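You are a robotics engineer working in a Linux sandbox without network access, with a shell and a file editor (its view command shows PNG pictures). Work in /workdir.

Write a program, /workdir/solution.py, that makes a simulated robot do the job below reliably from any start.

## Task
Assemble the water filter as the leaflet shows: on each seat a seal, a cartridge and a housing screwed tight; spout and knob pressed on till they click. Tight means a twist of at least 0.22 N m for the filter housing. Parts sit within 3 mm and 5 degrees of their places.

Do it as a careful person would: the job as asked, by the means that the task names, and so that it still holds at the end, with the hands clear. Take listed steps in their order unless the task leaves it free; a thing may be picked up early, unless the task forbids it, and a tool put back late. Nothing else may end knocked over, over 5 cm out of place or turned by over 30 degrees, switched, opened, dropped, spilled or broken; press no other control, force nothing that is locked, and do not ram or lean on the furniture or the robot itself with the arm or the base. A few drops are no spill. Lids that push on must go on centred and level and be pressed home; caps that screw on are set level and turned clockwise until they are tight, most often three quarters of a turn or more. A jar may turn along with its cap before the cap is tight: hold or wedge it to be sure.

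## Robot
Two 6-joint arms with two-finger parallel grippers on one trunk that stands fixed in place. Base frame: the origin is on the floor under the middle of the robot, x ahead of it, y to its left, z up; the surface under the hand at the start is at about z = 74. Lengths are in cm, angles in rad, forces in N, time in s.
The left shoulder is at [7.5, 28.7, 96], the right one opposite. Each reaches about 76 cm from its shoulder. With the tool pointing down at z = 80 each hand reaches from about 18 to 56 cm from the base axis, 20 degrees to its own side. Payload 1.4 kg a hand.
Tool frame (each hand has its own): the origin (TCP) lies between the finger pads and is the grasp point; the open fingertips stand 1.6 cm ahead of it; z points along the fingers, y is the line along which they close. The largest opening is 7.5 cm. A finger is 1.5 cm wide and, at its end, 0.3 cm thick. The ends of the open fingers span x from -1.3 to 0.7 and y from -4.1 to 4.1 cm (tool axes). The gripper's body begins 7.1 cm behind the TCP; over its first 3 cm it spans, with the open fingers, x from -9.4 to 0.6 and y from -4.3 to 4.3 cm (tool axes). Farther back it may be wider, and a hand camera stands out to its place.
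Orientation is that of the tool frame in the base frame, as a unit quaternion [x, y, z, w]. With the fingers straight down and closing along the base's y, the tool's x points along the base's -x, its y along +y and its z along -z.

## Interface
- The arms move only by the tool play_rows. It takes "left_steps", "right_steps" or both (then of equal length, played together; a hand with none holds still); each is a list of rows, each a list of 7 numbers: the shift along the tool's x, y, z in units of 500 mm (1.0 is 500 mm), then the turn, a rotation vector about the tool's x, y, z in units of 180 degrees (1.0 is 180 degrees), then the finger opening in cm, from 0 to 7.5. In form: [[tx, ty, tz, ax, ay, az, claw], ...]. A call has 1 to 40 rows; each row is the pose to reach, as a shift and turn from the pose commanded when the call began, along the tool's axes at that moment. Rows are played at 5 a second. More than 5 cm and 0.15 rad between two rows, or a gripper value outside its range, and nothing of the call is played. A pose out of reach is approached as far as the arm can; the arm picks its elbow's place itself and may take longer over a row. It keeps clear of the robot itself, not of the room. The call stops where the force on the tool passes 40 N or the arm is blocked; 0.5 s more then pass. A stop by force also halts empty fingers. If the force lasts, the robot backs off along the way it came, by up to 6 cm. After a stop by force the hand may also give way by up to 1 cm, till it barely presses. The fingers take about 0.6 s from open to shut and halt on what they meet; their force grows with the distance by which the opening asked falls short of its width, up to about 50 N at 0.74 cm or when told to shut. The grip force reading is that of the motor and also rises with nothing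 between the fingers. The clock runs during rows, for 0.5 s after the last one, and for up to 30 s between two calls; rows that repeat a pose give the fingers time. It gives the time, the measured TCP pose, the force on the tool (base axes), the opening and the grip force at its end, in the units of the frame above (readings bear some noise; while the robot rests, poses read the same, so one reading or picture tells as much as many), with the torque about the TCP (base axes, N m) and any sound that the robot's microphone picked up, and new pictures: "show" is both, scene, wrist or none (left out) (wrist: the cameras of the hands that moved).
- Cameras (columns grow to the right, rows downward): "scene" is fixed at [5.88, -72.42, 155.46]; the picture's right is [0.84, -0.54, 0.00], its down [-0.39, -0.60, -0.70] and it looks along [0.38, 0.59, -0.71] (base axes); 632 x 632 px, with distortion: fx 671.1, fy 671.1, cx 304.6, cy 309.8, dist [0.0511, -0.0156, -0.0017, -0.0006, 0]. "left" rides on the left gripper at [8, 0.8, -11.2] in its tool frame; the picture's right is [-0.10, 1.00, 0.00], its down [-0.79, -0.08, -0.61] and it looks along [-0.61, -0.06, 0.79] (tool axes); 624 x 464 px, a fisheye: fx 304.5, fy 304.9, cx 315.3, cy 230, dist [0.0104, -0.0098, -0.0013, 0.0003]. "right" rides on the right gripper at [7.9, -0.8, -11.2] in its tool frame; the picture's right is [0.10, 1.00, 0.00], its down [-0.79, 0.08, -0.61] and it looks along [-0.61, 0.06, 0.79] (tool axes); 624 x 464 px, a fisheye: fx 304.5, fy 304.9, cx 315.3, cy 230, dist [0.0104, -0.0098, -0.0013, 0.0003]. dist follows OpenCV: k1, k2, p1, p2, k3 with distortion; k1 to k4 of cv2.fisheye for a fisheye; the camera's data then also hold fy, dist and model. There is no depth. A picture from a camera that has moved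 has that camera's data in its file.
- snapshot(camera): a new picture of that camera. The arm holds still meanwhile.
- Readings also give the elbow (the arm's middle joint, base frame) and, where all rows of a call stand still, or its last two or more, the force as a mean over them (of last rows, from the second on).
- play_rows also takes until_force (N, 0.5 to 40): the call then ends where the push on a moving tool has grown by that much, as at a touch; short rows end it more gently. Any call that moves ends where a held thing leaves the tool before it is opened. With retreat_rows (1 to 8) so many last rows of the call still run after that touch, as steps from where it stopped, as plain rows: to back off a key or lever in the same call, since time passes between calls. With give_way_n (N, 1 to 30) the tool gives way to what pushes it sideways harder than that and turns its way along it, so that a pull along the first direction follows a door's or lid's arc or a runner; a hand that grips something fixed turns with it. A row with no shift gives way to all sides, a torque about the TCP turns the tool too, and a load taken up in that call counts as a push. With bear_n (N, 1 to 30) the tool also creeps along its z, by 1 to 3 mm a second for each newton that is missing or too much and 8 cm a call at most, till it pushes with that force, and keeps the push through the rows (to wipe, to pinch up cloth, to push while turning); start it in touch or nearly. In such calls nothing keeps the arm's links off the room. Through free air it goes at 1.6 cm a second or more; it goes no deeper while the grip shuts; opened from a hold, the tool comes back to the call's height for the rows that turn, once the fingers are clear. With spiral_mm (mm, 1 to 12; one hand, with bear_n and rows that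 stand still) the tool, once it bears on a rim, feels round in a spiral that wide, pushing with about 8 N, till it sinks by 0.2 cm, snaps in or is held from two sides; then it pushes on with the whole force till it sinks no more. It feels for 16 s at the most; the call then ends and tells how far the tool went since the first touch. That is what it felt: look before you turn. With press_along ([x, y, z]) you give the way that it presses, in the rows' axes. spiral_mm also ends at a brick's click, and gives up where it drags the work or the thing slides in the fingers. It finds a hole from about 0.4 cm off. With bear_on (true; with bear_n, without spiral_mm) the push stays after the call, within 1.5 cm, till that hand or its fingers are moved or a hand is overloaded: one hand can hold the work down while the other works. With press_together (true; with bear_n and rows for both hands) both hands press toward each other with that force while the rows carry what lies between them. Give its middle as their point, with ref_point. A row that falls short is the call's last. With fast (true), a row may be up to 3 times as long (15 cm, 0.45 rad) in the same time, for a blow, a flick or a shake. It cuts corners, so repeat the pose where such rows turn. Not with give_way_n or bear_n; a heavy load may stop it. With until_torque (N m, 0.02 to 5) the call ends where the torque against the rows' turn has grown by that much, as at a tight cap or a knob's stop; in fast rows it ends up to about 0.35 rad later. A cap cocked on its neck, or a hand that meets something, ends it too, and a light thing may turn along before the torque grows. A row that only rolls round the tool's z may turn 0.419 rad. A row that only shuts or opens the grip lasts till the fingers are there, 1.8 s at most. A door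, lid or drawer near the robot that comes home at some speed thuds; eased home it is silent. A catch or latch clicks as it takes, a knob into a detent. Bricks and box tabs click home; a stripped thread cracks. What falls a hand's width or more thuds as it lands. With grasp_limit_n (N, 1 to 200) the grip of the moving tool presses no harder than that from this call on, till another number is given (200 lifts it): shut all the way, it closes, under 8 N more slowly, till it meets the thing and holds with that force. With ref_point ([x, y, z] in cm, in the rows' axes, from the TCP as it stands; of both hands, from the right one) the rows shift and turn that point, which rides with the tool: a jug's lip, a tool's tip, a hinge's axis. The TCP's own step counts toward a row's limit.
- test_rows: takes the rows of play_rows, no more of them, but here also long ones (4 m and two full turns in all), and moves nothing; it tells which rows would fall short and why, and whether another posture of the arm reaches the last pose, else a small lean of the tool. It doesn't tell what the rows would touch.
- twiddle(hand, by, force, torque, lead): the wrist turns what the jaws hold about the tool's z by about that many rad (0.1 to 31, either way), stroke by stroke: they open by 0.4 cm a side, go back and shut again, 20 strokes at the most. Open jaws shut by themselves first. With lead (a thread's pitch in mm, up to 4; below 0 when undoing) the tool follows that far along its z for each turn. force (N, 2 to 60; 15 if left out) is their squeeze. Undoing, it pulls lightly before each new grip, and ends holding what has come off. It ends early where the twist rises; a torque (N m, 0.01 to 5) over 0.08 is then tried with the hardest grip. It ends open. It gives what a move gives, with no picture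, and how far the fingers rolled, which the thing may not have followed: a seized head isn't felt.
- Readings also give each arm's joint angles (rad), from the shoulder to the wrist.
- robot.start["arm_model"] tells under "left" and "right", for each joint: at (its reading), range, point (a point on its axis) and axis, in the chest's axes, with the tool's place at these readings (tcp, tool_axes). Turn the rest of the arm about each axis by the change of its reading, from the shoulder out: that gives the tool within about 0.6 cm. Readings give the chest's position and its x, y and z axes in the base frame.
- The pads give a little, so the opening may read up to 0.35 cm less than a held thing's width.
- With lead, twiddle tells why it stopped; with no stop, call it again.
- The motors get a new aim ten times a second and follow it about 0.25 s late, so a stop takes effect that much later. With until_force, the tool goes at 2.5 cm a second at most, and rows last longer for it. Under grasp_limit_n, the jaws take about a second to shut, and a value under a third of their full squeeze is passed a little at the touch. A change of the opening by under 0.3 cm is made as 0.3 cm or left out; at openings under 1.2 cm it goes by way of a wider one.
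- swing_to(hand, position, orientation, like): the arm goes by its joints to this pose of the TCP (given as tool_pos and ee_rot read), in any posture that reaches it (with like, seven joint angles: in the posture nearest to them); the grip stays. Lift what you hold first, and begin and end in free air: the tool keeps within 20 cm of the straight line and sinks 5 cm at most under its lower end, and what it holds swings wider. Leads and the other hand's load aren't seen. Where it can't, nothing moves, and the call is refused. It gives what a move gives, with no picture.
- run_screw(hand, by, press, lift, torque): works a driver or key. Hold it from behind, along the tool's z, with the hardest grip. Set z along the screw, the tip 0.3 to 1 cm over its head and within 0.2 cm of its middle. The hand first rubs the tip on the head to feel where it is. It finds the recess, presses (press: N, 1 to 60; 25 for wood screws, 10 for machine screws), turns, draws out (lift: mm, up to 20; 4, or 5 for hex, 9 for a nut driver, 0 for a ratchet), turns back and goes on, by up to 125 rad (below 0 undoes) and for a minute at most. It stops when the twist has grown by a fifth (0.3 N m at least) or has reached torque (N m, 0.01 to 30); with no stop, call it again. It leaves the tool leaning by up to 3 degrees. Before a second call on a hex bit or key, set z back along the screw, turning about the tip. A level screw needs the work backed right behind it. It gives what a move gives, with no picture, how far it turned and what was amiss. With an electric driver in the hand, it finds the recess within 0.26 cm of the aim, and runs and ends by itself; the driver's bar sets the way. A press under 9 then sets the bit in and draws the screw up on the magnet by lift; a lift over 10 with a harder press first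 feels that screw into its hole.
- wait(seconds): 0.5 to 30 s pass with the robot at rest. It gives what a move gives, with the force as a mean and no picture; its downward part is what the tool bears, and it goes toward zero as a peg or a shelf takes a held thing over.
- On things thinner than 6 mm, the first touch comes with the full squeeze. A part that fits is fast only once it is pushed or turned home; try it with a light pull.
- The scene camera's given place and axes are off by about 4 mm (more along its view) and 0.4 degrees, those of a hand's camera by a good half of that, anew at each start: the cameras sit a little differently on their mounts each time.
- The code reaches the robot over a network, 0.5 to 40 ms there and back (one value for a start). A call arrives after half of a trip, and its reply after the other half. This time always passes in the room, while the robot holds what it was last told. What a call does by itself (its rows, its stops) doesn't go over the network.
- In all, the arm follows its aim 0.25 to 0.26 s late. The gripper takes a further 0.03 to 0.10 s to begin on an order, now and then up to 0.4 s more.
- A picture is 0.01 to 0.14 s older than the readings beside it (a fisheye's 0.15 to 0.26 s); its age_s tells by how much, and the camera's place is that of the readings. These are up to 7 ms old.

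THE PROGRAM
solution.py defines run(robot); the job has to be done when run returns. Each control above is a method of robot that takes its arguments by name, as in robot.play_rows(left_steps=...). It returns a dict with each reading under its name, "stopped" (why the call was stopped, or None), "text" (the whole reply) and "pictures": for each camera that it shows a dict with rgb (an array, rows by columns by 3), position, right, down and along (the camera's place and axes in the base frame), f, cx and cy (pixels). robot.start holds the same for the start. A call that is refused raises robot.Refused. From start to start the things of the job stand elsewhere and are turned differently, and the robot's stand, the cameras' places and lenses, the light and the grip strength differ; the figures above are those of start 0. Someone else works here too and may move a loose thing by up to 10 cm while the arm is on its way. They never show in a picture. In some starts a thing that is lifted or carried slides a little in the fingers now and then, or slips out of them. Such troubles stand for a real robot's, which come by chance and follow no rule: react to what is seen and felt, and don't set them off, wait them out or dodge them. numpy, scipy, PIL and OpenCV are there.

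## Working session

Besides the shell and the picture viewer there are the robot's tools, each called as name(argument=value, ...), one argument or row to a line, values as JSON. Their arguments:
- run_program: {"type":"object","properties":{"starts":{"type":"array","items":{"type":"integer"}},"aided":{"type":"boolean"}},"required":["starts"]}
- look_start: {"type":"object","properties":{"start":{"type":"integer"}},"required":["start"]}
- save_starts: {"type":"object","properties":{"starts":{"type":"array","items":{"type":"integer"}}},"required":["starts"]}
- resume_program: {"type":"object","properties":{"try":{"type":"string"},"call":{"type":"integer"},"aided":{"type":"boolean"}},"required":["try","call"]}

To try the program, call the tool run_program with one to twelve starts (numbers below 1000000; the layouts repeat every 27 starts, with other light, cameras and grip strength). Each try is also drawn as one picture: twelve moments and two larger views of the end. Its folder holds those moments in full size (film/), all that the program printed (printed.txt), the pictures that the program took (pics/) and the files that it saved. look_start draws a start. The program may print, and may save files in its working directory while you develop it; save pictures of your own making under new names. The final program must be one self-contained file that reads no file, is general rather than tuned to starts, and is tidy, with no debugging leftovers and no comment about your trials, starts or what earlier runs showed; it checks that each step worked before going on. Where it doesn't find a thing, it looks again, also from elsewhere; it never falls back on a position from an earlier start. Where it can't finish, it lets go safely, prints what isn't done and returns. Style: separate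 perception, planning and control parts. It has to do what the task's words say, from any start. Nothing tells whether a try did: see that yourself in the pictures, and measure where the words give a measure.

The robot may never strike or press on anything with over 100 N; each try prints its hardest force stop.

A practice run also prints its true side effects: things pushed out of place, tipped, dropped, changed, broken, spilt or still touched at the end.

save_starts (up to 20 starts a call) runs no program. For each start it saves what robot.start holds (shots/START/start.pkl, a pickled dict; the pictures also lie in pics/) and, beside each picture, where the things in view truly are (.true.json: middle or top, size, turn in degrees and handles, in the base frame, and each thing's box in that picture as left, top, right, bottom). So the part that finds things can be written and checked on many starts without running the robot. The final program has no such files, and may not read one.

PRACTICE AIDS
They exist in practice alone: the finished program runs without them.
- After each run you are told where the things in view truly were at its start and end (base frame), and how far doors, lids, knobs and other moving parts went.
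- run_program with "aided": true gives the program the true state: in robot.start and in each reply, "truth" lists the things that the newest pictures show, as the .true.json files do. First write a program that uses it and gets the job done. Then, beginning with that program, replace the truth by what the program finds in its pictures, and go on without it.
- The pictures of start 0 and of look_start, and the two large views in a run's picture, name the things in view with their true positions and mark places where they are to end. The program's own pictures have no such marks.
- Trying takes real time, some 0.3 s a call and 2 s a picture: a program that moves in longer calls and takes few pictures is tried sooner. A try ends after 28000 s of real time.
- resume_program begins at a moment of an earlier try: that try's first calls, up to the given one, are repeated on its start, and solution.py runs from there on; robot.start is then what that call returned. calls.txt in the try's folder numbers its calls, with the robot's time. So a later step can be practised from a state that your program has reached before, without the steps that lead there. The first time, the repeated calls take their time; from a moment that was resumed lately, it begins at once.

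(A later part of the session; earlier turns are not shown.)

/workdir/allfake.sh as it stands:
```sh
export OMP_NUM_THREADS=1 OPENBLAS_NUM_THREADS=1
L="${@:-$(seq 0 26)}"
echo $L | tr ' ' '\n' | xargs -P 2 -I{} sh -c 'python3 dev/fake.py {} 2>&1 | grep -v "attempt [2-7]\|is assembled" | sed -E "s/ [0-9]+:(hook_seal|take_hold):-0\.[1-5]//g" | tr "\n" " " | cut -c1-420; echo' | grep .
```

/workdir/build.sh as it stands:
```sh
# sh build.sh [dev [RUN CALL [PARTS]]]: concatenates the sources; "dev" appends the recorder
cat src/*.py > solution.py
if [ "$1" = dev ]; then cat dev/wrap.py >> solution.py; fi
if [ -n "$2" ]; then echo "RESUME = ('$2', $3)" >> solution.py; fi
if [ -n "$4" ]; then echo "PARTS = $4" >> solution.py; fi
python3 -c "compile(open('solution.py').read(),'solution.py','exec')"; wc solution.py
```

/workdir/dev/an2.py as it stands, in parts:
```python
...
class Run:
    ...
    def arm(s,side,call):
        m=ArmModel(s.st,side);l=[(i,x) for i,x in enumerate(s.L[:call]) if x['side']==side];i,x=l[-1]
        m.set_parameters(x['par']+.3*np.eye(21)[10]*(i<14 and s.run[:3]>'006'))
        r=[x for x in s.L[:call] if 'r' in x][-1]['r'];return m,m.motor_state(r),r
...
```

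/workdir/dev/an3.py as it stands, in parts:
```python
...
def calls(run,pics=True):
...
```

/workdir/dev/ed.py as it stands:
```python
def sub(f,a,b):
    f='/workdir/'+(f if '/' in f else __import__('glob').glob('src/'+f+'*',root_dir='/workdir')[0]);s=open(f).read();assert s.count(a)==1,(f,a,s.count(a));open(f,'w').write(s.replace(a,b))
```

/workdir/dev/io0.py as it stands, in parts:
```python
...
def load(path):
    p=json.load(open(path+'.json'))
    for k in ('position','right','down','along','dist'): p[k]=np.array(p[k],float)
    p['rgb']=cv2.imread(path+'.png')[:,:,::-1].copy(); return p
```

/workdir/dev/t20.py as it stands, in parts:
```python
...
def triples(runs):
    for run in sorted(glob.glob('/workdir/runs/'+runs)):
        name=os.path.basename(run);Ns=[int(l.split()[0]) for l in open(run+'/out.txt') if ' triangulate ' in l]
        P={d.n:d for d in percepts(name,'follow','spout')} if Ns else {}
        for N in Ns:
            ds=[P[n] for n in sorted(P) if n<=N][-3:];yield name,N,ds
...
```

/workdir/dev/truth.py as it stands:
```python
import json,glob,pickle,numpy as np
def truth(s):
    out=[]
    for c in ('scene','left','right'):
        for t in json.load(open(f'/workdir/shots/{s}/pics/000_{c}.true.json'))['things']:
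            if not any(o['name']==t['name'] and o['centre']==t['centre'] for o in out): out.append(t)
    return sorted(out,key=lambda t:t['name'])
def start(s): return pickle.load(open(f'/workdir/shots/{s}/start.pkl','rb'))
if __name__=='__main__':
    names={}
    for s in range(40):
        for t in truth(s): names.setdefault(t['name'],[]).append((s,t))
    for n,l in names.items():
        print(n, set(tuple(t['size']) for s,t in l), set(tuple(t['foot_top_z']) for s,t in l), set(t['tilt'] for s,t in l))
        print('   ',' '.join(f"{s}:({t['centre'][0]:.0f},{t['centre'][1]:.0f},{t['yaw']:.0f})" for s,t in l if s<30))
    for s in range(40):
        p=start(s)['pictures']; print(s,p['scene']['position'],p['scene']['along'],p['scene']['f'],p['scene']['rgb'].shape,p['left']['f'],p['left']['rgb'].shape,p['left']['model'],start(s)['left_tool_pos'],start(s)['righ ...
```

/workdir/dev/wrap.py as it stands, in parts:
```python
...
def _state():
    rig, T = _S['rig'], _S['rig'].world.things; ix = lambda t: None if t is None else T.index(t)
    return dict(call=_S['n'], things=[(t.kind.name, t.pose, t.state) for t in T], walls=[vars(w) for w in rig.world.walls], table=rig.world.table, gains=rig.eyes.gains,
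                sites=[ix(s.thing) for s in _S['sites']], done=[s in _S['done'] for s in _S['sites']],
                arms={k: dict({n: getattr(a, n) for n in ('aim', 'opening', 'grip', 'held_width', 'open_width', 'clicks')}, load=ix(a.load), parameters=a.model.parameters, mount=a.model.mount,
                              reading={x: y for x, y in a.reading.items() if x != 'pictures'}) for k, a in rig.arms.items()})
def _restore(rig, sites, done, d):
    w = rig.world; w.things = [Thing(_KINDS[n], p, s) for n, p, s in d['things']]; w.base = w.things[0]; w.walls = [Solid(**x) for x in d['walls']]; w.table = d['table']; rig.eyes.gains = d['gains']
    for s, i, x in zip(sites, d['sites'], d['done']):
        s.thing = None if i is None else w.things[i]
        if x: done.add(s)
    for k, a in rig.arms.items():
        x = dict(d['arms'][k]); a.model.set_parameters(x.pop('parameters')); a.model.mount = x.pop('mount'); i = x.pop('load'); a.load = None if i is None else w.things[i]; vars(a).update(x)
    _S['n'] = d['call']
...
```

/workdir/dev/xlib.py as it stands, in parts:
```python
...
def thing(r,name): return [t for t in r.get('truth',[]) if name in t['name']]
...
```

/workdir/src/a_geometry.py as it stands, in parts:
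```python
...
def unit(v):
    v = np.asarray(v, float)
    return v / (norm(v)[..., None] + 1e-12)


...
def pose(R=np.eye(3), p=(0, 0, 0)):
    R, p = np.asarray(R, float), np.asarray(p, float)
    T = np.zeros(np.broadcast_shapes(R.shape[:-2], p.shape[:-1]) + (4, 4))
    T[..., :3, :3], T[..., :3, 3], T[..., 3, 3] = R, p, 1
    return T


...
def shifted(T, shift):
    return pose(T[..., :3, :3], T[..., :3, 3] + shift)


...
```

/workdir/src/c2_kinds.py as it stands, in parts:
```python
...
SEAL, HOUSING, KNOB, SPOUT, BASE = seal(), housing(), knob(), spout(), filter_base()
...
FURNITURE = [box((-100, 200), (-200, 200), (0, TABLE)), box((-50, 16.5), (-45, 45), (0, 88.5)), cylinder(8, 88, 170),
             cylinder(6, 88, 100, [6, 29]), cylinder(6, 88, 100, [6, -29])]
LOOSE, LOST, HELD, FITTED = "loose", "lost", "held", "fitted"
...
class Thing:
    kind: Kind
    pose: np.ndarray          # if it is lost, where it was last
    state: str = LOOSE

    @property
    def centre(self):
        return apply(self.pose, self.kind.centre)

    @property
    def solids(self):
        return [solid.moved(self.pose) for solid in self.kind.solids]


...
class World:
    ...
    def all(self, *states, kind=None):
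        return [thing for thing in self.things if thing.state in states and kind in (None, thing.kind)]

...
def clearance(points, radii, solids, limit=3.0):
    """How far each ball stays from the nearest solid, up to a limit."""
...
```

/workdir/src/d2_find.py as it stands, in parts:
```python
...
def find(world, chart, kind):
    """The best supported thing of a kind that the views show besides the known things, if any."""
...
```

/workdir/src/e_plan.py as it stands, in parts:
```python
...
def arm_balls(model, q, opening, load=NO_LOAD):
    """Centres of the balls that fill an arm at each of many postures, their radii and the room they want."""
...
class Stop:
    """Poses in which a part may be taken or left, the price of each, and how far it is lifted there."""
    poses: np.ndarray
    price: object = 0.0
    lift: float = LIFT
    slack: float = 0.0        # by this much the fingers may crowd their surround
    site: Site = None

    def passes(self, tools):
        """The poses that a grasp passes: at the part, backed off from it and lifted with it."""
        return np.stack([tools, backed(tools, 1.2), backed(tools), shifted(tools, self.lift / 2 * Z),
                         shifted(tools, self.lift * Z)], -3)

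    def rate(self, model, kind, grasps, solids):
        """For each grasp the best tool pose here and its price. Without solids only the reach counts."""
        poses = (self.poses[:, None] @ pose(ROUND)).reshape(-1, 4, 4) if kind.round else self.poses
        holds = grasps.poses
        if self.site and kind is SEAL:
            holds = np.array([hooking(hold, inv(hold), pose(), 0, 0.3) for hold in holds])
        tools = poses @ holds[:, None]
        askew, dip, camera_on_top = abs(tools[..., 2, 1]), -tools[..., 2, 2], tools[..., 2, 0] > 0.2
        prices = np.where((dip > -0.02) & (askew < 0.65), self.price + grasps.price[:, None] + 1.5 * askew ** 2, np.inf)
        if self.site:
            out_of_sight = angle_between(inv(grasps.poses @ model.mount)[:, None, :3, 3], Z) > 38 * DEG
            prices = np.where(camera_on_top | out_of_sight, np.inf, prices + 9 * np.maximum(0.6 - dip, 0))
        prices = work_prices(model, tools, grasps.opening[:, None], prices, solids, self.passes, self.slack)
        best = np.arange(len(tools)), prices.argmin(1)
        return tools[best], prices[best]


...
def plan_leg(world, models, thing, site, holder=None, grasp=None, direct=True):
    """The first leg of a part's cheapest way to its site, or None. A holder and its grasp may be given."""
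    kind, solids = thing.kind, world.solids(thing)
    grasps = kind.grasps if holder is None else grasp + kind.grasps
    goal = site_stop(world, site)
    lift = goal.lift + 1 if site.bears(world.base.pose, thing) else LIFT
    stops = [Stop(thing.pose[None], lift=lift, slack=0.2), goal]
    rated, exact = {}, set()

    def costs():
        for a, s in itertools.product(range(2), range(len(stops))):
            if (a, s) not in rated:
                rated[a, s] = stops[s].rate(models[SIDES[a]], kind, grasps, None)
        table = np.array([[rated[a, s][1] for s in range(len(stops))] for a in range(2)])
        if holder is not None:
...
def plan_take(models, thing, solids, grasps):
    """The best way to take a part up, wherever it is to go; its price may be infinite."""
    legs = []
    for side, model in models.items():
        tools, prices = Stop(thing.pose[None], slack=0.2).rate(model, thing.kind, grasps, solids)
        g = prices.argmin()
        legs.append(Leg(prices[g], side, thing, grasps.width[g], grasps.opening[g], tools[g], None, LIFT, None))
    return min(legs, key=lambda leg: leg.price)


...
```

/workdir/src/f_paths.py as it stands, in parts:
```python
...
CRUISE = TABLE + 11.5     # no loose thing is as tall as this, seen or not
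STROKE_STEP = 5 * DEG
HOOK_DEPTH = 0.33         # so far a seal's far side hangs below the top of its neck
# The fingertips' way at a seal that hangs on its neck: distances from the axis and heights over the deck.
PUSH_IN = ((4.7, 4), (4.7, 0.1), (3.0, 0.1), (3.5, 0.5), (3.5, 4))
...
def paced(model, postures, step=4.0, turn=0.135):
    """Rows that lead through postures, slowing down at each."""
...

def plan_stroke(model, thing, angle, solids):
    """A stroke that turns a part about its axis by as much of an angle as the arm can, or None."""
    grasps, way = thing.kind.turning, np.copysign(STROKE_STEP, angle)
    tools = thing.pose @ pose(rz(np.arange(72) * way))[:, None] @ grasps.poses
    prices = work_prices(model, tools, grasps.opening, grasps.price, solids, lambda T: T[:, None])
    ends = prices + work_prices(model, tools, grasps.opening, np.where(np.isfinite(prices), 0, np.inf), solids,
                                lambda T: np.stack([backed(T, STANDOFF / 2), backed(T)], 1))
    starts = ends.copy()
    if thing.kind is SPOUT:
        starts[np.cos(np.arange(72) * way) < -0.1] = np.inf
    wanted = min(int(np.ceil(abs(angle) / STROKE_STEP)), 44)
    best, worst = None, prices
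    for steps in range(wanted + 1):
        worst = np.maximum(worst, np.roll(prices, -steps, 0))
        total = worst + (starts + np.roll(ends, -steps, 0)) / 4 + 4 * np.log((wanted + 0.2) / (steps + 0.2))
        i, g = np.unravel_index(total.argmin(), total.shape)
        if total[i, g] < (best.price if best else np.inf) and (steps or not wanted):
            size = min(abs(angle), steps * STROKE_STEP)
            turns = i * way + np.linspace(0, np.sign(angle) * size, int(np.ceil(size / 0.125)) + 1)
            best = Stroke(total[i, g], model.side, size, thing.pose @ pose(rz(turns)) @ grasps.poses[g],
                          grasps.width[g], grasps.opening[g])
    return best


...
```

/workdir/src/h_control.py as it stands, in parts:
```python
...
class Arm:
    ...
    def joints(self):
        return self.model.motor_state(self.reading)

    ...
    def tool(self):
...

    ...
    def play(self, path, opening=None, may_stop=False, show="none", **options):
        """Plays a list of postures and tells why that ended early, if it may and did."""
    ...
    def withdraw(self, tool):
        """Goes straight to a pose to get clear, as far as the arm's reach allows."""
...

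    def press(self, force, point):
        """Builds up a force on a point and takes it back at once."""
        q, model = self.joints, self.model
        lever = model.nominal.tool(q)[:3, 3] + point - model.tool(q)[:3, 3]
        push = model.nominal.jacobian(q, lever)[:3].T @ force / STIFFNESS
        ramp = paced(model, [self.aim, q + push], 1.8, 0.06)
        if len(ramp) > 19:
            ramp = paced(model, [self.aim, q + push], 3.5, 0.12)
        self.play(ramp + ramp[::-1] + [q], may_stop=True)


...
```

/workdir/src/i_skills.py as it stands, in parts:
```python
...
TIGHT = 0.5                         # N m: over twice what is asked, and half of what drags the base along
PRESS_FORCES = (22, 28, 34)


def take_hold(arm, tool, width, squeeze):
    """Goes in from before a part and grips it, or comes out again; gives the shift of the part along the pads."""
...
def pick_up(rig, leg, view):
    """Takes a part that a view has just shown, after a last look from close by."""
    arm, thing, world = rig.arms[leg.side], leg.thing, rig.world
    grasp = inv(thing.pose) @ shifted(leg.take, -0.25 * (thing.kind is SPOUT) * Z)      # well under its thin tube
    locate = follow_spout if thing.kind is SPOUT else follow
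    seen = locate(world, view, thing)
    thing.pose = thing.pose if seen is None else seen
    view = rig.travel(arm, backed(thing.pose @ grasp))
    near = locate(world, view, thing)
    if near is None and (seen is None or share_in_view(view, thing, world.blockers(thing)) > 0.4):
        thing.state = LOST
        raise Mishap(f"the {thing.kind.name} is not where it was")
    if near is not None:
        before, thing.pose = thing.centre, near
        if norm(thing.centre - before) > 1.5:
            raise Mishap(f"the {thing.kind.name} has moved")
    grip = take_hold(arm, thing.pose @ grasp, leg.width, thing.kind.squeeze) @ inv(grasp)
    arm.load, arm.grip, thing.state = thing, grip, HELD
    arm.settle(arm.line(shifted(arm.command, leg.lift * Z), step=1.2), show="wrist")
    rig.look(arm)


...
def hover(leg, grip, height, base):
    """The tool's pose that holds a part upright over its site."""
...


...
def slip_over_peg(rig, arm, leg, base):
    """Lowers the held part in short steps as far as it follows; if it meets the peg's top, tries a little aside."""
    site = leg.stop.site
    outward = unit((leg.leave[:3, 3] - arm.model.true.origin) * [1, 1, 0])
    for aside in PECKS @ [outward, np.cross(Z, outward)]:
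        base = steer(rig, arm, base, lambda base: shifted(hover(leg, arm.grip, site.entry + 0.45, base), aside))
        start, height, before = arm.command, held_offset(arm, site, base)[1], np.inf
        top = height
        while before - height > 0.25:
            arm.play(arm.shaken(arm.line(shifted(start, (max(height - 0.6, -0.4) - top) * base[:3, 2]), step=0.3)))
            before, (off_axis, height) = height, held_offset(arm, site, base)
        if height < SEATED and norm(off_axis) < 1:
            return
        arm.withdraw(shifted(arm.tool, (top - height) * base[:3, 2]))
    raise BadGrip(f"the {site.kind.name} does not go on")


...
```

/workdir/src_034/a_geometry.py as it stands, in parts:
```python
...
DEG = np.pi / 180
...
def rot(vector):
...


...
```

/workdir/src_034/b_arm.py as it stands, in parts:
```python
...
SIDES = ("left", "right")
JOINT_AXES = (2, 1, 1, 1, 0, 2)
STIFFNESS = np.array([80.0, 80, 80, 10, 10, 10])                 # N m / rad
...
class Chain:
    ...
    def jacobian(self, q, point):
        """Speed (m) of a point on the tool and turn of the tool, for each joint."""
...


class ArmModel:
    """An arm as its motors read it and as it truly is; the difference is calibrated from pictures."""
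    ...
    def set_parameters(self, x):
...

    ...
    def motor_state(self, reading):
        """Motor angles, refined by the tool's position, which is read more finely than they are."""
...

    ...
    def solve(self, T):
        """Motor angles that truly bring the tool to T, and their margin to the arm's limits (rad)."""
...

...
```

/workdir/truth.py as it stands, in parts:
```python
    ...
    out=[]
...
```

```bash
cd /workdir && cat > /tmp/a.py <<'E'
exec(open('/workdir/dev/an3.py').read())
f=open('/workdir/runs/034_start101/calls.pkl','rb');L=[]
while 1:
    try: L.append(pickle.load(f))
    except EOFError: break
m=ArmModel(L[0][2],'right')
for n in (373,374,375,376,377,402,403,404):
    name,kw,r=L[n];rows=np.array(kw['right_steps'])
    print(n,len(rows),'max shift',abs(rows[:,:3]*50).max(0),'turn',abs(rows[:,3:6]*180).max(0),'q',np.degrees(m.motor_state(r)).round(),'pos',r['right_tool_pos'],'F',r['right_contact_force'],'t',r['time'])
    if n in(376,): print(r['text'][:700])
E
python3 /tmp/a.py; sed -n '/^class Chain/,$p' src/b_arm.py | head -120; grep -n "STIFFNESS\|DEAD_BAND" src/b_arm.py
```

```text
373 2 max shift [0. 0. 0.] turn [0. 0. 0.] q [  18.   13.   63. -141.  -18.  -12.] pos [44.48, -21.95, 85.55] F [-0.1, -0.1, -0.1] t 1212.4
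374 9 max shift [0.54 0.51 0.35] turn [2.03 0.92 1.47] q [  18.   13.   63. -142.  -20.  -13.] pos [44.5, -22.04, 85.51] F [-0.2, 0.2, 0.6] t 1214.7
375 25 max shift [15.15  5.4   7.02] turn [ 5.38 32.98 11.45] q [  19.   13.   63. -141.  -20.  -14.] pos [44.41, -21.95, 85.5] F [0.6, -0.6, 2.3] t 1220.2
376 31 max shift [18.33  7.14 10.58] turn [ 6.97 43.08 14.57] q [  19.   14.   63. -143.  -20.  -13.] pos [44.53, -22.0, 85.42] F [-4.1, -0.9, 4.0] t 1223.7
time: 1223.7
left_tool_pos: [24.23, 45.37, 97.24]
left_ee_rot: [-0.031, 0.999, -0.011, 0.002]
left_contact_force: [-0.1, -0.2, -0.2]
left_ft_torque: [0.06, 0.01, -0.02]
left_opening: 4.59
left_grip_force: 0.0
left_joint angles: [-0.62, 0.019, 0.0, 1.836, 1.295, 1.548, -0.557]
left_elbow: [8.01, 31.49, 122.4]
right_tool_pos: [44.53, -22.0, 85.42]
right_ee_rot: [0.057, 0.831, 0.005, 0.553]
right_contact_force: [-4.1, -0.9, 4.0]
right_ft_torque: [-0.12, 0.07, -0.08]
right_opening: 0.79
right_grip_force: 49.6
right_joint angles: [0.326, 0.246, 0.0, 2.677, -0.925, 1.925, 0.234]
right_elbow: [14.0, -27.31, 121.61]
right hand out of reach, approached as far as the arm can: row 12 (row 12: the arm w
377 37 max shift [20.61  9.06 14.2 ] turn [ 8.32 52.2  17.76] q [  19.   14.   63. -143.  -20.  -14.] pos [44.53, -22.04, 85.41] F [-2.9, -0.1, 6.7] t 1227.1
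class Chain:
    """Closed-form kinematics. At zero the upper arm is upright, the forearm level, the tool down."""

    def __init__(self, origin, stretch=np.zeros(4)):
        self.origin = np.asarray(origin, float)
        self.shoulder, self.upper, self.fore, self.wrist = np.array([2, 26.4, 24.5, 7.4]) + stretch

    def frames(self, q):
        """The frames of the six links and of the tool."""
        q = np.asarray(q, float)
        links = (0 * X, self.shoulder * X, self.upper * Z, self.fore * X + 6 * Z, -self.wrist * Z, 0 * X)
        R, p, frames = np.eye(3), self.origin, []
        for j, link in enumerate(links):
            p = p + R @ link
            R = R @ axis_rot(JOINT_AXES[j], q[..., j])
            frames.append(pose(R, p))
        return frames + [pose(R @ DOWN, p + R @ WRIST_TO_TCP)]

    def tool(self, q):
        return self.frames(q)[-1]

    def joints(self, T):
        """Joint angles for tool poses, and the reach (cm) that is left over."""
        R = T[..., :3, :3] @ DOWN
        w = T[..., :3, 3] - R @ WRIST_TO_TCP - self.origin
        pan = np.arctan2(w[..., 1], w[..., 0])
        R = rz(-pan) @ R
        pitch = np.arctan2(R[..., 0, 2], R[..., 2, 2])
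        yaw = np.arcsin(np.clip(-R[..., 1, 2], -1, 1))
        roll = np.arctan2(R[..., 1, 0], R[..., 1, 1])
        x = np.hypot(w[..., 0], w[..., 1]) - self.shoulder + self.wrist * np.sin(pitch)
        z = w[..., 2] + self.wrist * np.cos(pitch)
        a, b, d = self.upper, np.hypot(self.fore, 6), np.hypot(x, z)
        bend = np.arccos(np.clip((d * d - a * a - b * b) / (2 * a * b), -1, 1))
        shoulder = np.arctan2(x, z) - np.arctan2(b * np.sin(bend), a + b * np.cos(bend))
        elbow = bend - np.arctan2(self.fore, 6)
        return np.stack([pan, shoulder, elbow, pitch - shoulder - elbow, yaw, roll], -1), a + b - d

    def jacobian(self, q, point):
        """Speed (m) of a point on the tool and turn of the tool, for each joint."""
        frames = self.frames(q)
        axes = np.array([frames[j][:3, JOINT_AXES[j]] for j in range(6)])
        levers = np.array([point - frames[j][:3, 3] for j in range(6)]) / 100
        return np.c_[np.cross(axes, levers), axes].T


class ArmModel:
    """An arm as its motors read it and as it truly is; the difference is calibrated from pictures."""

    # joint offsets, sag of shoulder and wrist, place of the arm, link lengths, camera mount
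    PRIOR = np.r_[np.zeros(6), 0.5 * DEG, 0.5 * DEG, np.zeros(13)]
    SPREAD = np.r_[np.array([2, 1.5, 1.5, 3, 3, 3, 0.4, 0.3]) * DEG, 0.3, 0.3, 0.3,
                   [0.12] * 4, [0.2 * DEG] * 3, [0.05] * 3]

    def __init__(self, start, side):
        used = [0, 1, 3, 4, 5, 6]
        self.side, self.used = side, used
        self.sign = np.array([-1.0, 1, 1, 1, 1, 1] if side == "left" else [1.0, 1, 1, 1, -1, -1])
        self.zero = np.array([0, 0, 1, 1, 1, 0]) * np.pi / 2
        limits = (np.array(start["arm_model"][side]["range"])[used] - self.zero[:, None]) * self.sign[:, None]
        self.low, self.high = limits.min(1), limits.max(1)
        self.nominal = Chain(np.array(start["arm_model"][side]["point"][0]) * [1, 1, 0] + start["chest position"])
        self.mount = inv(self.read_pose(start)) @ camera_pose(start["pictures"][side])
        self.sightings = []       # motor angles, the filter base's pose in the camera's frame, its weight
        self.set_parameters(self.PRIOR)

    def set_parameters(self, x):
        self.parameters = x
        self.true = Chain(self.nominal.origin + x[8:11], x[11:15])

    def error(self, q):
        """How far the true joint angles lie from the motors' readings."""
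        x = self.parameters
        e = np.broadcast_to(x[:6], q.shape).copy()
        e[..., 1] += x[6] * np.sin(q[..., 1])
        e[..., 3] -= x[7] * np.sin(q[..., 1] + q[..., 2] + q[..., 3])
        return e

    def read_joints(self, reading):
        return (np.array(reading[self.side + "_joint angles"])[self.used] - self.zero) * self.sign

    def read_pose(self, reading):
        """The tool's pose as the motors have it."""
        return pose(self.nominal.tool(self.read_joints(reading))[:3, :3], reading[self.side + "_tool_pos"])

    def motor_state(self, reading):
        """Motor angles, refined by the tool's position, which is read more finely than they are."""
        q = self.read_joints(reading)
        T = self.nominal.tool(q)
        J = self.nominal.jacobian(q, T[:3, 3])[:3]
        miss = (np.array(reading[self.side + "_tool_pos"]) - T[:3, 3]) / 100
        return q + J.T @ np.linalg.solve(J @ J.T + 0.02 * np.eye(3), miss)

    def frames(self, q):
        return self.true.frames(q + self.error(q))

    def tool(self, q):
        return self.frames(q)[-1]

    def solve(self, T):
        """Motor angles that truly bring the tool to T, and their margin to the arm's limits (rad)."""
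        q, spare = self.true.joints(T)
        q = q - self.error(q)
        margin = np.minimum(q - self.low, self.high - q).min(-1)
        return q, np.minimum(margin, spare / 6)

    def camera(self, q):
        x = self.parameters
        return self.tool(q) @ self.mount @ pose(rot(x[15:18]), x[18:21])

    def misses(self, base):
        """How far each sighting puts the filter base from where it is, measured by that sighting's noise."""
        if not self.sightings:
            return np.zeros((0, 6))
        q, seen, weight = map(np.array, zip(*self.sightings))
        seen = self.camera(q) @ seen
        e = np.c_[rotvec(seen[:, :3, :3] @ base[:3, :3].T), seen[:, :3, 3] - base[:3, 3]]
        return (weight @ e[..., None])[..., 0]


9:STIFFNESS = np.array([80.0, 80, 80, 10, 10, 10])                 # N m / rad
10:DEAD_BAND = np.array([0.17, 0.45, 0.45, 0.3, 0.28, 0.28]) * DEG  # joint friction over stiffnessTraceback (most recent call last):
  File "/tmp/a.py", line 8, in <module>
    name,kw,r=L[n];rows=np.array(kw['right_steps'])
                                 ~~^^^^^^^^^^^^^^^
KeyError: 'right_steps'
```

```bash
cd /workdir && cat > /tmp/a.py <<'E'
exec(open('/workdir/dev/an3.py').read())
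def calls(run):
    f=open(run+'/calls.pkl','rb');L=[]
    while 1:
        try: L.append(pickle.load(f))
        except Exception: return L
for run in sorted(glob.glob('/workdir/runs/03[0-4]*')):
    L=calls(run); 
    if run[-11:-8]=='031' or '032_' in run: continue
    ms={s:ArmModel(L[0][2],s) for s in SIDES}
    log=open(run+'/out.txt').read().split('\n')
    for n,(name,kw,r) in enumerate(L):
        s=[k[:-6] for k in kw if k.endswith('_steps')]
        if not s: continue
        s=s[0];m=ms[s]
        pr=[l for l in log if l[:3].strip()==str(n) and ' press ' in l and ' 7 N' not in l]
        oor='out of reach' in r['text']
        if not (oor or pr and (r.get('heard') is None or '22 N' not in pr[0])): continue
        rows=np.array(kw[s+'_steps']);q0=m.motor_state(L[n-1][2]) if 'time' in L[n-1][2] else None
        T=m.nominal.tool(q0)@pose(rot(rows[:,3:6]*np.pi),rows[:,:3]*50);Q,sp=m.nominal.joints(T);k=abs(Q-q0).max(1).argmax()
        print(run[-12:],n,s,pr[0][3:].strip() if pr else '',r.get('heard'),np.degrees(q0).round(),'->',np.degrees(Q[k]).round(),T[k,:3,3].round(),r['text'][r['text'].find('as the arm can')+15:][:150].replace('\n',' ') if oor else '')
print(np.degrees(m.low),np.degrees(m.high))
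E
python3 /tmp/a.py
```

```text
/030_start27 397 right press 22 N clicks 1 None [   9.   42.   14. -118.   20.   10.] -> [  9.  50.  20. -94.  17.  11.] [ 46. -19.  69.] 
/030_start27 398 right press 28 N clicks 2 snap [   9.   42.   14. -119.   20.   10.] -> [  9.  53.  22. -88.  16.  10.] [ 41. -20.  66.] 
/030_start29 151 right  None [ 49.  32.  31. -37. -14.  55.] -> [ 46.  35.  38. -48. -16.  56.] [ 25. -22.  77.]  row 4 (row 4: the arm would meet the robot's body; short by 1.2 cm and 0.0 rad) right joints allow a turn about the tool's z of: [3.142, 0.0] chest p
/030_start29 157 right  None [ 53.  39.  27. -33. -18.  50.] -> [ 50.  40.  34. -44. -20.  52.] [ 24. -22.  77.]  row 3 (row 3: the arm would meet the robot's body; short by 0.6 cm and 0.0 rad) right joints allow a turn about the tool's z of: [1.92, 0.0] chest po
/030_start32 502 right press 22 N clicks 1 None [  20.   39.   18. -121.  -12.   -7.] -> [ 20.  48.  24. -97. -10.  -7.] [ 45. -18.  69.] 
/030_start32 503 right press 28 N clicks 2 snap [  20.   39.   19. -122.  -13.   -7.] -> [ 20.  50.  26. -90. -10.  -7.] [ 40. -20.  66.] 
/030_start35 391 left press 22 N clicks 1 None [-29.  47.  -2. -90.  49.  41.] -> [-29.  56.   3. -74.  39.  41.] [49. 16. 71.] 
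/030_start35 392 left press 28 N clicks 2 snap [-29.  47.  -2. -91.  50.  41.] -> [-29.  58.   5. -71.  37.  40.] [45. 17. 68.] 
/030_start41 373 left press 22 N clicks 0 None [-63.  52. -15. -77.  54.  50.] -> [-63.  61.  -9. -63.  42.  49.] [35. -8. 72.] 
/030_start41 374 left press 28 N clicks 1 snap [-63.  52. -15. -77.  54.  50.] -> [-63.  63.  -8. -59.  39.  50.] [33. -5. 69.] 
/030_start50 369 left press 22 N clicks 1 None [ -25.   36.   24. -123.   16.   15.] -> [-25.  44.  30. -99.  13.  14.] [42. 16. 69.] 
/030_start50 370 left press 28 N clicks 1 None [ -25.   36.   24. -123.   16.   15.] -> [-26.  47.  32. -92.  13.  15.] [37. 18. 67.] 
/030_start50 371 left press 34 N clicks 2 snap [ -25.   37.   25. -126.   16.   15.] -> [-26.  50.  34. -87.  13.  14.] [32. 20. 65.] 
/033_start58 86 left press 22 N clicks 0 None [-42.  62. -26. -99. -24. -15.] -> [-42.  72. -20. -75. -21. -15.] [41. -8. 65.] 
/033_start58 87 left press 28 N clicks 1 snap [-42.  61. -26. -99. -24. -15.] -> [-42.  75. -17. -68. -20. -15.] [37. -4. 62.] 
/033_start76 88 left press 22 N clicks 0 None [ -46.   49.   -2. -105.   36.   21.] -> [-46.  58.   4. -84.  30.  21.] [43.  2. 69.] 
/033_start76 89 left press 28 N clicks 1 snap [ -46.   49.   -2. -105.   36.   21.] -> [-46.  60.   5. -78.  29.  21.] [40.  5. 66.] 
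/033_start77 154 left press 22 N clicks 1 None [-35.  60. -32. -40.  61.  82.] -> [-35.  68. -28. -35.  46.  82.] [49. 10. 73.] 
/033_start77 155 left press 28 N clicks 2 snap [-35.  60. -33. -40.  61.  82.] -> [-35.  70. -27. -34.  41.  82.] [47. 11. 70.] 
034_start100 362 left press 22 N clicks 1 None [ -51.   37.   19. -106.   43.   33.] -> [-51.  45.  24. -89.  34.  32.] [36.  4. 72.] 
034_start100 363 left press 28 N clicks 2 snap [ -51.   37.   19. -106.   43.   33.] -> [-51.  47.  25. -83.  32.  33.] [33.  7. 69.] 
034_start101 375 right press 22 N clicks 1 None [  18.   13.   63. -142.  -20.  -13.] -> [  19.   19.   68. -118.  -17.  -13.] [ 32. -26.  74.] 
034_start101 376 right press 28 N clicks 1 None [  19.   13.   63. -141.  -20.  -14.] -> [  19.   21.   70. -109.  -17.  -14.] [ 27. -27.  72.]  row 12 (row 12: the arm would meet the robot's body; short by 0.9 cm and 0.035 rad) right joints allow a turn about the tool's z of: [1.745, -2.269] 
034_start101 377 right press 34 N clicks 1 None [  19.   14.   63. -143.  -20.  -13.] -> [  19.   23.   71. -104.  -16.  -13.] [ 23. -28.  71.]  row 11 (row 11: the arm would meet the robot's body; short by 0.5 cm and 0.017 rad) right joints allow a turn about the tool's z of: [1.745, -2.269] 
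034_start101 389 right press 22 N clicks 1 None [  18.   13.   63. -140.  -20.  -14.] -> [  18.   19.   68. -115.  -17.  -13.] [ 31. -26.  74.] 
034_start101 390 right press 28 N clicks 1 None [  18.   13.   63. -140.  -19.  -14.] -> [  18.   20.   69. -108.  -16.  -13.] [ 27. -27.  72.]  row 12 (row 12: the arm would meet the robot's body; short by 0.9 cm and 0.035 rad) right joints allow a turn about the tool's z of: [1.745, -2.269] 
034_start101 391 right press 34 N clicks 1 None [  18.   14.   63. -141.  -19.  -14.] -> [  18.   23.   71. -103.  -15.  -13.] [ 23. -28.  71.]  row 11 (row 11: the arm would meet the robot's body; short by 0.7 cm and 0.017 rad) right joints allow a turn about the tool's z of: [1.745, -2.269] 
034_start103 422 left press 22 N clicks 0 None [ -46.   49.   -3. -105.   37.   22.] -> [-46.  58.   3. -84.  31.  22.] [44.  2. 69.] 
034_start103 423 left press 28 N clicks 1 snap [ -46.   49.   -2. -105.   37.   22.] -> [-46.  60.   5. -78.  30.  22.] [40.  5. 66.] 
034_start103 424 left  None [ -46.   49.   -1. -107.   36.   21.] -> [ -46.   49.   -1. -107.   36.   21.] [54. -7. 85.]  row 1 (row 1: the arm can't take that pose from this posture; short by 0.0 cm and 0.07 rad) right_tool_pos: [25.76, -45.13, 97.38] right_ee_rot: [0.0
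034_start104 625 left press 22 N clicks 1 None [-34.  46.  -1. -84.  54.  52.] -> [-34.  55.   4. -70.  42.  52.] [47. 13. 71.] 
034_start104 626 left press 28 N clicks 2 snap [-34.  46.  -1. -84.  54.  52.] -> [-34.  57.   5. -67.  39.  51.] [44. 14. 69.] 
034_start106 314 left press 22 N clicks 1 None [ -13.   25.   46. -133.   17.    9.] -> [ -13.   32.   52. -109.   14.    9.] [37. 26. 72.] 
034_start106 315 left press 28 N clicks 2 snap [ -14.   25.   47. -133.   17.    9.] -> [ -14.   34.   53. -102.   14.    9.] [32. 27. 70.] 
034_start107 364 left press 22 N clicks 0 None [ -57.   42.    8. -100.   46.   35.] -> [-57.  50.  13. -83.  38.  35.] [36. -1. 72.] 
034_start107 365 left press 28 N clicks 1 snap [ -57.   42.    8. -100.   47.   35.] -> [-57.  52.  15. -77.  35.  35.] [33.  2. 69.] 
034_start109 420 right press 22 N clicks 1 None [  16.   34.   30. -127.   -6.   -2.] -> [  16.   42.   36. -102.   -5.   -2.] [ 42. -21.  69.] 
034_start109 421 right press 28 N clicks 2 snap [  16.   34.   31. -128.   -6.   -2.] -> [ 16.  44.  38. -96.  -4.  -2.] [ 36. -23.  67.] 
034_start110 173 right  None [ 24.  11.  27. -28.   8.  68.] -> [ 54.  40.  26. -32. -18.  50.] [ 25. -19.  80.]  row 7 (row 7: the arm would meet the robot's body; short by 0.3 cm and 0.035 rad) right joints allow a turn about the tool's z of: [3.142, 0.0] chest
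[-173.  -88.  -88. -178.  -88. -118.] [148. 118.  85.  -2.  88. 118.]
```

```bash
cd /workdir && sed -i 's/^    def jacobian(self, q, point):/    def jacobian(self, q, point):/' src/b_arm.py && cat > /tmp/a.py <<'E'
exec(open('/workdir/dev/an3.py').read())
def calls(run):
    f=open('/workdir/runs/'+run+'/calls.pkl','rb');L=[]
    while 1:
        try: L.append(pickle.load(f))
        except Exception: return L
for run,ns in (('034_start101',(375,376,377)),('030_start29',(151,157)),('034_start110',(173,177)),('030_start50',(371,)),('034_start106',(315,))):
    L=calls(run)
    for n in ns:
        name,kw,r=L[n];s=[k[:-6] for k in kw if k.endswith('_steps')][0];m=ArmModel(L[0][2],s)
        rows=np.array(kw[s+'_steps']);q0=m.motor_state(L[n-1][2])
        T=m.nominal.tool(q0)@pose(rot(rows[:,3:6]*np.pi),rows[:,:3]*50);Q,sp=m.nominal.joints(T)
        m.set_parameters(0*m.PRIOR)
        P,R,_=arm_balls(m,Q,rows[-1,6] or .8);c=clearance(P,R,FURNITURE[1:],9)
        i=r['text'].find('as the arm can');print(run,n,r['text'][i+15:i+23] if i>0 else 'ok',c.min(1).round(1)[:16]);k=c.min(1).argmin() if i<0 else int(r['text'][i+20:i+23].strip(' ('))-1;j=c[k].argmin();print('    ball',j,P[k,j],R[j])
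E
python3 /tmp/a.py
```

```text
034_start101 375 ok [8.8 8.6 8.3 8.  7.5 6.4 5.3 4.1 2.9 1.8 0.7 0.1 0.1 0.7 1.8 2.9]
    ball 90 [ 17.25 -24.9   79.03] 0.65
034_start101 376  row 12  [ 8.7  8.6  8.3  8.   7.3  6.2  5.   3.8  2.7  1.5  0.4 -0.8 -1.9 -3.  -3.5 -3.5]
    ball 90 [ 16.38 -24.89  79.33] 0.65
034_start101 377  row 11  [ 8.6  8.3  8.   7.7  7.5  6.4  5.3  4.1  2.9  1.8  0.6 -0.5 -1.6 -2.7 -3.8 -4.9]
    ball 90 [ 17.77 -24.72  78.86] 0.65
030_start29 151  row 4 ( [0.6 0.5 0.3 0.2 0.1 0.3 0.2 0.3 0.2 0.2 0.2 0.2]
    ball 34 [ 17.93 -13.61  79.32] 1.2
030_start29 157  row 3 ( [0.4 0.3 0.3 0.2 0.1 0.3 0.1 0.3 0.2 0.2 0.2 0.2]
    ball 34 [ 17.97 -12.64  79.06] 1.2
034_start110 173  row 7 ( [ 7.5  6.4  4.7  3.4  2.   0.7  0.  -0.1  0.1 -0.1  0.1 -0.   0.   0.   0. ]
    ball 34 [ 17.7  -10.72  81.46] 1.2
034_start110 177 ok [0.5 0.4 0.3 0.3 0.2 0.4 0.2 0.3 0.2 0.3 0.3 0.3]
    ball 34 [ 17.87 -13.09  78.11] 1.2
030_start50 371 ok [9.  9.  9.  9.  9.  9.  9.  9.  7.2 5.2 4.3 4.3 5.2 7.2 9.  9. ]
    ball 86 [21.43 20.51 76.32] 0.65
034_start106 315 ok [9.  9.  9.  9.  9.  9.  9.  9.  8.7 7.6 6.4 5.2 4.1 2.9 2.4 2.4]
    ball 86 [19.53 25.94 78.5 ] 0.65
```

```bash
cd /workdir && cat > /tmp/e.py <<'E'
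exec(open('/workdir/dev/ed.py').read())
sub('b_','''        """Speed (m) of a point on the tool and turn of the tool, for each joint."""
        frames = self.frames(q)
        axes = np.array([frames[j][:3, JOINT_AXES[j]] for j in range(6)])
        levers = np.array([point - frames[j][:3, 3] for j in range(6)]) / 100
        return np.c_[np.cross(axes, levers), axes].T
''','''        """The speed (m) that each joint gives a point on the tool."""
        return np.stack([np.cross(frame[..., :3, axis], point - frame[..., :3, 3])
                         for frame, axis in zip(self.frames(q), JOINT_AXES)], -1) / 100
''')
sub('b_','J = self.nominal.jacobian(q, T[:3, 3])[:3]','J = self.nominal.jacobian(q, T[:3, 3])')
sub('b_','''    def camera(self, q):
''','''    def pushing(self, q, force, point):
        """The aim for the motors that makes the soft arm push on a point that it holds or touches."""
        point = point + (self.nominal.tool(q) - self.tool(q))[..., :3, 3]
        return q + force @ self.nominal.jacobian(q, point) / STIFFNESS

    def camera(self, q):
''')
sub('h_','''        q, model = self.joints, self.model
        lever = model.nominal.tool(q)[:3, 3] + point - model.tool(q)[:3, 3]
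        push = model.nominal.jacobian(q, lever)[:3].T @ force / STIFFNESS
        ramp = paced(model, [self.aim, q + push], 1.8, 0.06)
        if len(ramp) > 19:
            ramp = paced(model, [self.aim, q + push], 3.5, 0.12)
        self.play(ramp + ramp[::-1] + [q], may_stop=True)
''','''        ends = [self.aim, self.model.pushing(self.joints, force, point)]
        ramp = paced(self.model, ends, 1.8, 0.06)
        if len(ramp) > 19:
            ramp = paced(self.model, ends, 3.5, 0.12)
        self.play(ramp + ramp[::-1] + [self.joints], may_stop=True)
''')
sub('i_','''PRESS_FORCES = (22, 28, 34)
''','')
sub('f_','''STROKE_STEP = 5 * DEG
''','''STROKE_STEP = 5 * DEG
PRESS_FORCES = (22, 28, 34)
''')
sub('f_','''def plan_stroke(model''','''def press_price(model, tools, point):
    """What it costs that the aim for a hard press, far behind the tool, comes near the robot's own body."""
    q = model.pushing(model.solve(tools)[0], -PRESS_FORCES[-1] * Z, point)
    points, radii, _ = arm_balls(model, q, 0)
    return 1 - clearance(points, radii, FURNITURE[1:], 1).min(-1)


def plan_stroke(model''')
sub('f_','''        starts[np.cos(np.arange(72) * way) < -0.1] = np.inf
''','''        starts[np.cos(np.arange(72) * way) < -0.1] = np.inf
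    if thing.kind is not HOUSING:
        ends += 2 * press_price(model, tools, thing.pose[:3, 3])
''')
# taboo
sub('c2_','''    state: str = LOOSE
''','''    state: str = LOOSE
    tried: tuple = ()         # the tool's poses in earlier tries to take it
''')
sub('e_','''    site: Site = None

    def passes''','''    site: Site = None
    tried: tuple = ()         # tool poses that are best not used again

    def passes''')
sub('e_','''        if self.site:
            out_of_sight''','''        for tool in self.tried:
            prices += 1.5 * (abs(tools - tool) < [0.2, 0.2, 0.2, 1.2]).all((-1, -2))
        if self.site:
            out_of_sight''')
sub('e_','Stop(thing.pose[None], lift=lift, slack=0.2), goal]','Stop(thing.pose[None], lift=lift, slack=0.2, tried=thing.tried), goal]')
sub('e_','Stop(thing.pose[None], slack=0.2).rate','Stop(thing.pose[None], slack=0.2, tried=thing.tried).rate')
sub('i_','''    grip = take_hold(arm, thing.pose @ grasp''','''    grip = take_hold(arm, thing.pose @ grasp''')
sub('i_','''    thing.pose = thing.pose if seen is None else seen
''','''    thing.pose = thing.pose if seen is None else seen
    thing.tried += (thing.pose @ grasp,)
''')
sub('i_','''    site = leg.stop.site
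    outward =''','''    site = leg.stop.site
    entry, outward = site.entry, unit((leg.leave[:3, 3] - arm.model.true.origin) * [1, 1, 0])
    xxxoutward =''')
sub('i_','''    xxxoutward = unit((leg.leave[:3, 3] - arm.model.true.origin) * [1, 1, 0])
''','')
sub('i_','shifted(hover(leg, arm.grip, site.entry + 0.45, base), aside))','shifted(hover(leg, arm.grip, entry + 0.45, base), aside))')
sub('i_','''        arm.withdraw(shifted(arm.tool, (top - height) * base[:3, 2]))
''','''        entry = max(entry, site.rest + height)
        arm.withdraw(shifted(arm.tool, (entry + 0.45 - site.rest - height) * base[:3, 2]))
''')
E
python3 /tmp/e.py; grep -n "jacobian\|JOINT_AXES" src/* dev/*.py | cut -c1-140
sed -i "s/table=rig.world.table, gains/table=rig.world.table, on_table=rig.world.on_table, gains/; s/w.table = d\['table'\];/w.table = d['table']; w.on_table = d.get('on_table', True);/" dev/wrap.py; sh build.sh dev; cat dev/an3.py | head -30; time sh allfake.sh 2 7 20 23 24 25
```

```text
src/b_arm.py:8:JOINT_AXES = (2, 1, 1, 1, 0, 2)
src/b_arm.py:29:            R = R @ axis_rot(JOINT_AXES[j], q[..., j])
src/b_arm.py:53:    def jacobian(self, q, point):
src/b_arm.py:56:                         for frame, axis in zip(self.frames(q), JOINT_AXES)], -1) / 100
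src/b_arm.py:102:        J = self.nominal.jacobian(q, T[:3, 3])
src/b_arm.py:122:        return q + force @ self.nominal.jacobian(q, point) / STIFFNESS
dev/x19.py:10:    q = arm.joints; J = arm.model.nominal.jacobian(q, arm.model.nominal.tool(q)[:3, 3] + (arm.tool @ arm.grip - arm.tool)[:3, 
dev/xlib.py:51:        return s.m.nominal.jacobian(q,s.m.nominal.tool(q)[:3,3]+(0 if point is None else point-s.m.tool(q)[:3,3])).T@np.r_[F,
dev/xlib.py:130:    J=a.m.true.jacobian(a.q+a.m.error(a.q),point);return np.linalg.solve(J.T,STIFFNESS*(a.aim-a.q))
  2817  17652 136901 solution.py
import sys,pickle,os,json,time,glob,numpy as np
sys.path.insert(0,'/workdir/dev')
from truth import start,truth
np.set_printoptions(precision=2,suppress=True,linewidth=200)
for f in sorted(glob.glob('/workdir/src/*.py')): exec(compile(open(f).read(),f,'exec'))
_s=open('/workdir/dev/an2.py').read();exec(_s[_s.index('def draw('):])
def calls(run,pics=True):
    d='/workdir/runs/'+run;f=open(d+'/calls.pkl','rb');L=[]
    while 1:
        try: L.append(pickle.load(f))
        except Exception: break
    class P(dict):
        def __missing__(s,k):
            if k!='rgb': raise KeyError(k)
            return np.ascontiguousarray(cv2.imread(s['file'])[:,:,::-1])
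    for n,(name,kw,r) in enumerate(L): r['pictures']={c:P(p,file=d+'/c%03d_%s.png'%(n,c)) for c,p in r['pictures'].items()}
    return L
TN={'seal':'sealing','housing':'housing','spout':'swivel','knob':'knob','seal rest':'rest','spout holder':'holder','filter base':'filter base'}
def truth_of(T,th):
    n=TN.get(th.kind.name,th.kind.name.split()[0]);l=[t for t in T if n in t['name']]
    return min(l,key=lambda t:norm(np.array(t['centre'])-th.centre)) if l else None
def overlay(v,things,scale=1):
    I=cv2.resize(v.rgb[:,:,::-1],None,fx=scale,fy=scale).copy();m=cv2.resize(v.free,None,fx=scale,fy=scale)==0;I[m]=I[m]//2+[40,0,0]
    for t in things:
        P=ol(t.kind.outline,t.pose,v).points
        for x,y in v.project(P)[v.shows(P)]: cv2.circle(I,(int((x+.5)*scale),int((y+.5)*scale)),1 if scale>1.4 else 0,(0,255,0),-1)
    return I
layout 2 t1056 calls 337 pics 118 cpu 19 23:let_go:-0.1 38:let_go:-0.1 51:let_go:-0.1 281:travel:-2.2 
layout 7 t1190 calls 396 pics 133 cpu 20 31:set_down:-0.1 45:let_go:-0.1 
layout 23 t1028 calls 361 pics 110 cpu 13 328:set_down:-0.1 
layout 20 t997 calls 327 pics 106 cpu 17 23:let_go:-0.1 38:let_go:-0.1 52:let_go:-0.1 279:take_hold:-0.6 
layout 24 t998 calls 333 pics 106 cpu 8 23:let_go:-0.1 38:let_go:-0.1 52:let_go:-0.1 
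layout 25 t1016 calls 353 pics 105 cpu 12 23:let_go:-0.1 319:set_down:-0.4 
real	0m49.155s
user	1m27.236s
sys	0m5.307s
```

```bash
cd /workdir && awk '$1>=268 && $1<=296' /tmp/fake/2.txt | cut -c1-150 | grep -v plan_stroke | head -30;  awk '$1>=272 && $1<=285' /tmp/fake/20.txt | cut -c1-150 | grep -v plan_stroke
```

```text
268  sight_base [0. 0. 0.] 0.0   
270  shut w2.68 of 2.68 
271 !!  snap 
271 press 22 N clicks 1 
271 let_go lag [0. 0. 0.]
273 ===== spout t841 cpu13
273 plan_leg right 7.0 [62.01 -9.98 75.5] lean26 o2.4 -> [34.16 -34.05 76.24] lean26 
277 triangulate loose [62.01 -9.98 75.5] tilt 94.0 roll 0.0   
277 plan_leg right 7.0 [62.01 -9.98 75.5] lean26 o2.4 -> [34.16 -34.05 76.24] lean26 
277 pick_up t857
277  follow_spout spout [0. 0. 0.]   
278  follow_spout spout [0. 0. 0.]   
280  shut w0.78 of 0.78 
281  fit_held KEPT  w0.78 
281 plan_leg none 
281 plan_rest right 0.8 [62.01 -9.98 79.5]  o2.4 -> [28.85 -28.86 76.49] lean26 
282 fit_held KEPT  w0.78 
282 set_down t875
283  fit_held KEPT  w0.78 
284  let_go lag [-0. 0. 0.]
286 plan_leg right 2.1 [28. -26. 75.86] lean31 o2.4 -> site lean62 
289 triangulate loose [28. -26. 75.86] tilt 93.5 roll -0.0   
289 plan_leg right 2.1 [28. -26. 75.86] lean31 o2.4 -> site lean62 
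289 pick_up t899
289  follow_spout spout [0. 0. 0.]   
290  follow_spout spout [0. 0. 0.]   
292  shut w0.78 of 0.78 
293  fit_held KEPT  w0.78 
293 plan_leg right 2.1 [28. -26. 79.86] lean31 o2.4 -> site lean61 
294 fit_held KEPT  w0.78 
272 !!  snap 
272 press 22 N clicks 1 
272 let_go lag [0. 0. 0.]
274 ===== spout t824 cpu13
274 plan_leg right 5.1 [48.12 -43.89 75.] lean35 o2.4 -> site lean68 
278 triangulate loose [48.12 -43.89 75.] tilt 94.0 roll 0.0   
278 plan_leg right 5.1 [48.12 -43.89 75.] lean35 o2.4 -> site lean68 
278 pick_up t840
278  follow_spout spout [0. 0. 0.]   
279  follow_spout spout [0. 0. 0.]   
281  shut w0.78 of 0.78 
282  fit_held KEPT  w0.78 
282 plan_leg right 2.8 [48.12 -43.89 79.] lean35 o2.4 -> site lean68 
283 fit_held KEPT  w0.78 
283 sight_base [0. 0. 0.] 0.0  held at [12.45 -4.19 12.02] tilt [49. 23.] 
283 put_on t857
284  fit_held KEPT  w0.78 
284  fit_held KEPT  w0.78 
284  sight_base [0. 0. 0.] 0.0  held at [13.5 2.26 7.1] tilt [-0. 0.] 
285  fit_held KEPT  w0.78 
285  sight_base [0. 0. 0.] 0.0  held at [13.56 2.07 6.05] tilt [-0. 0.] 
```

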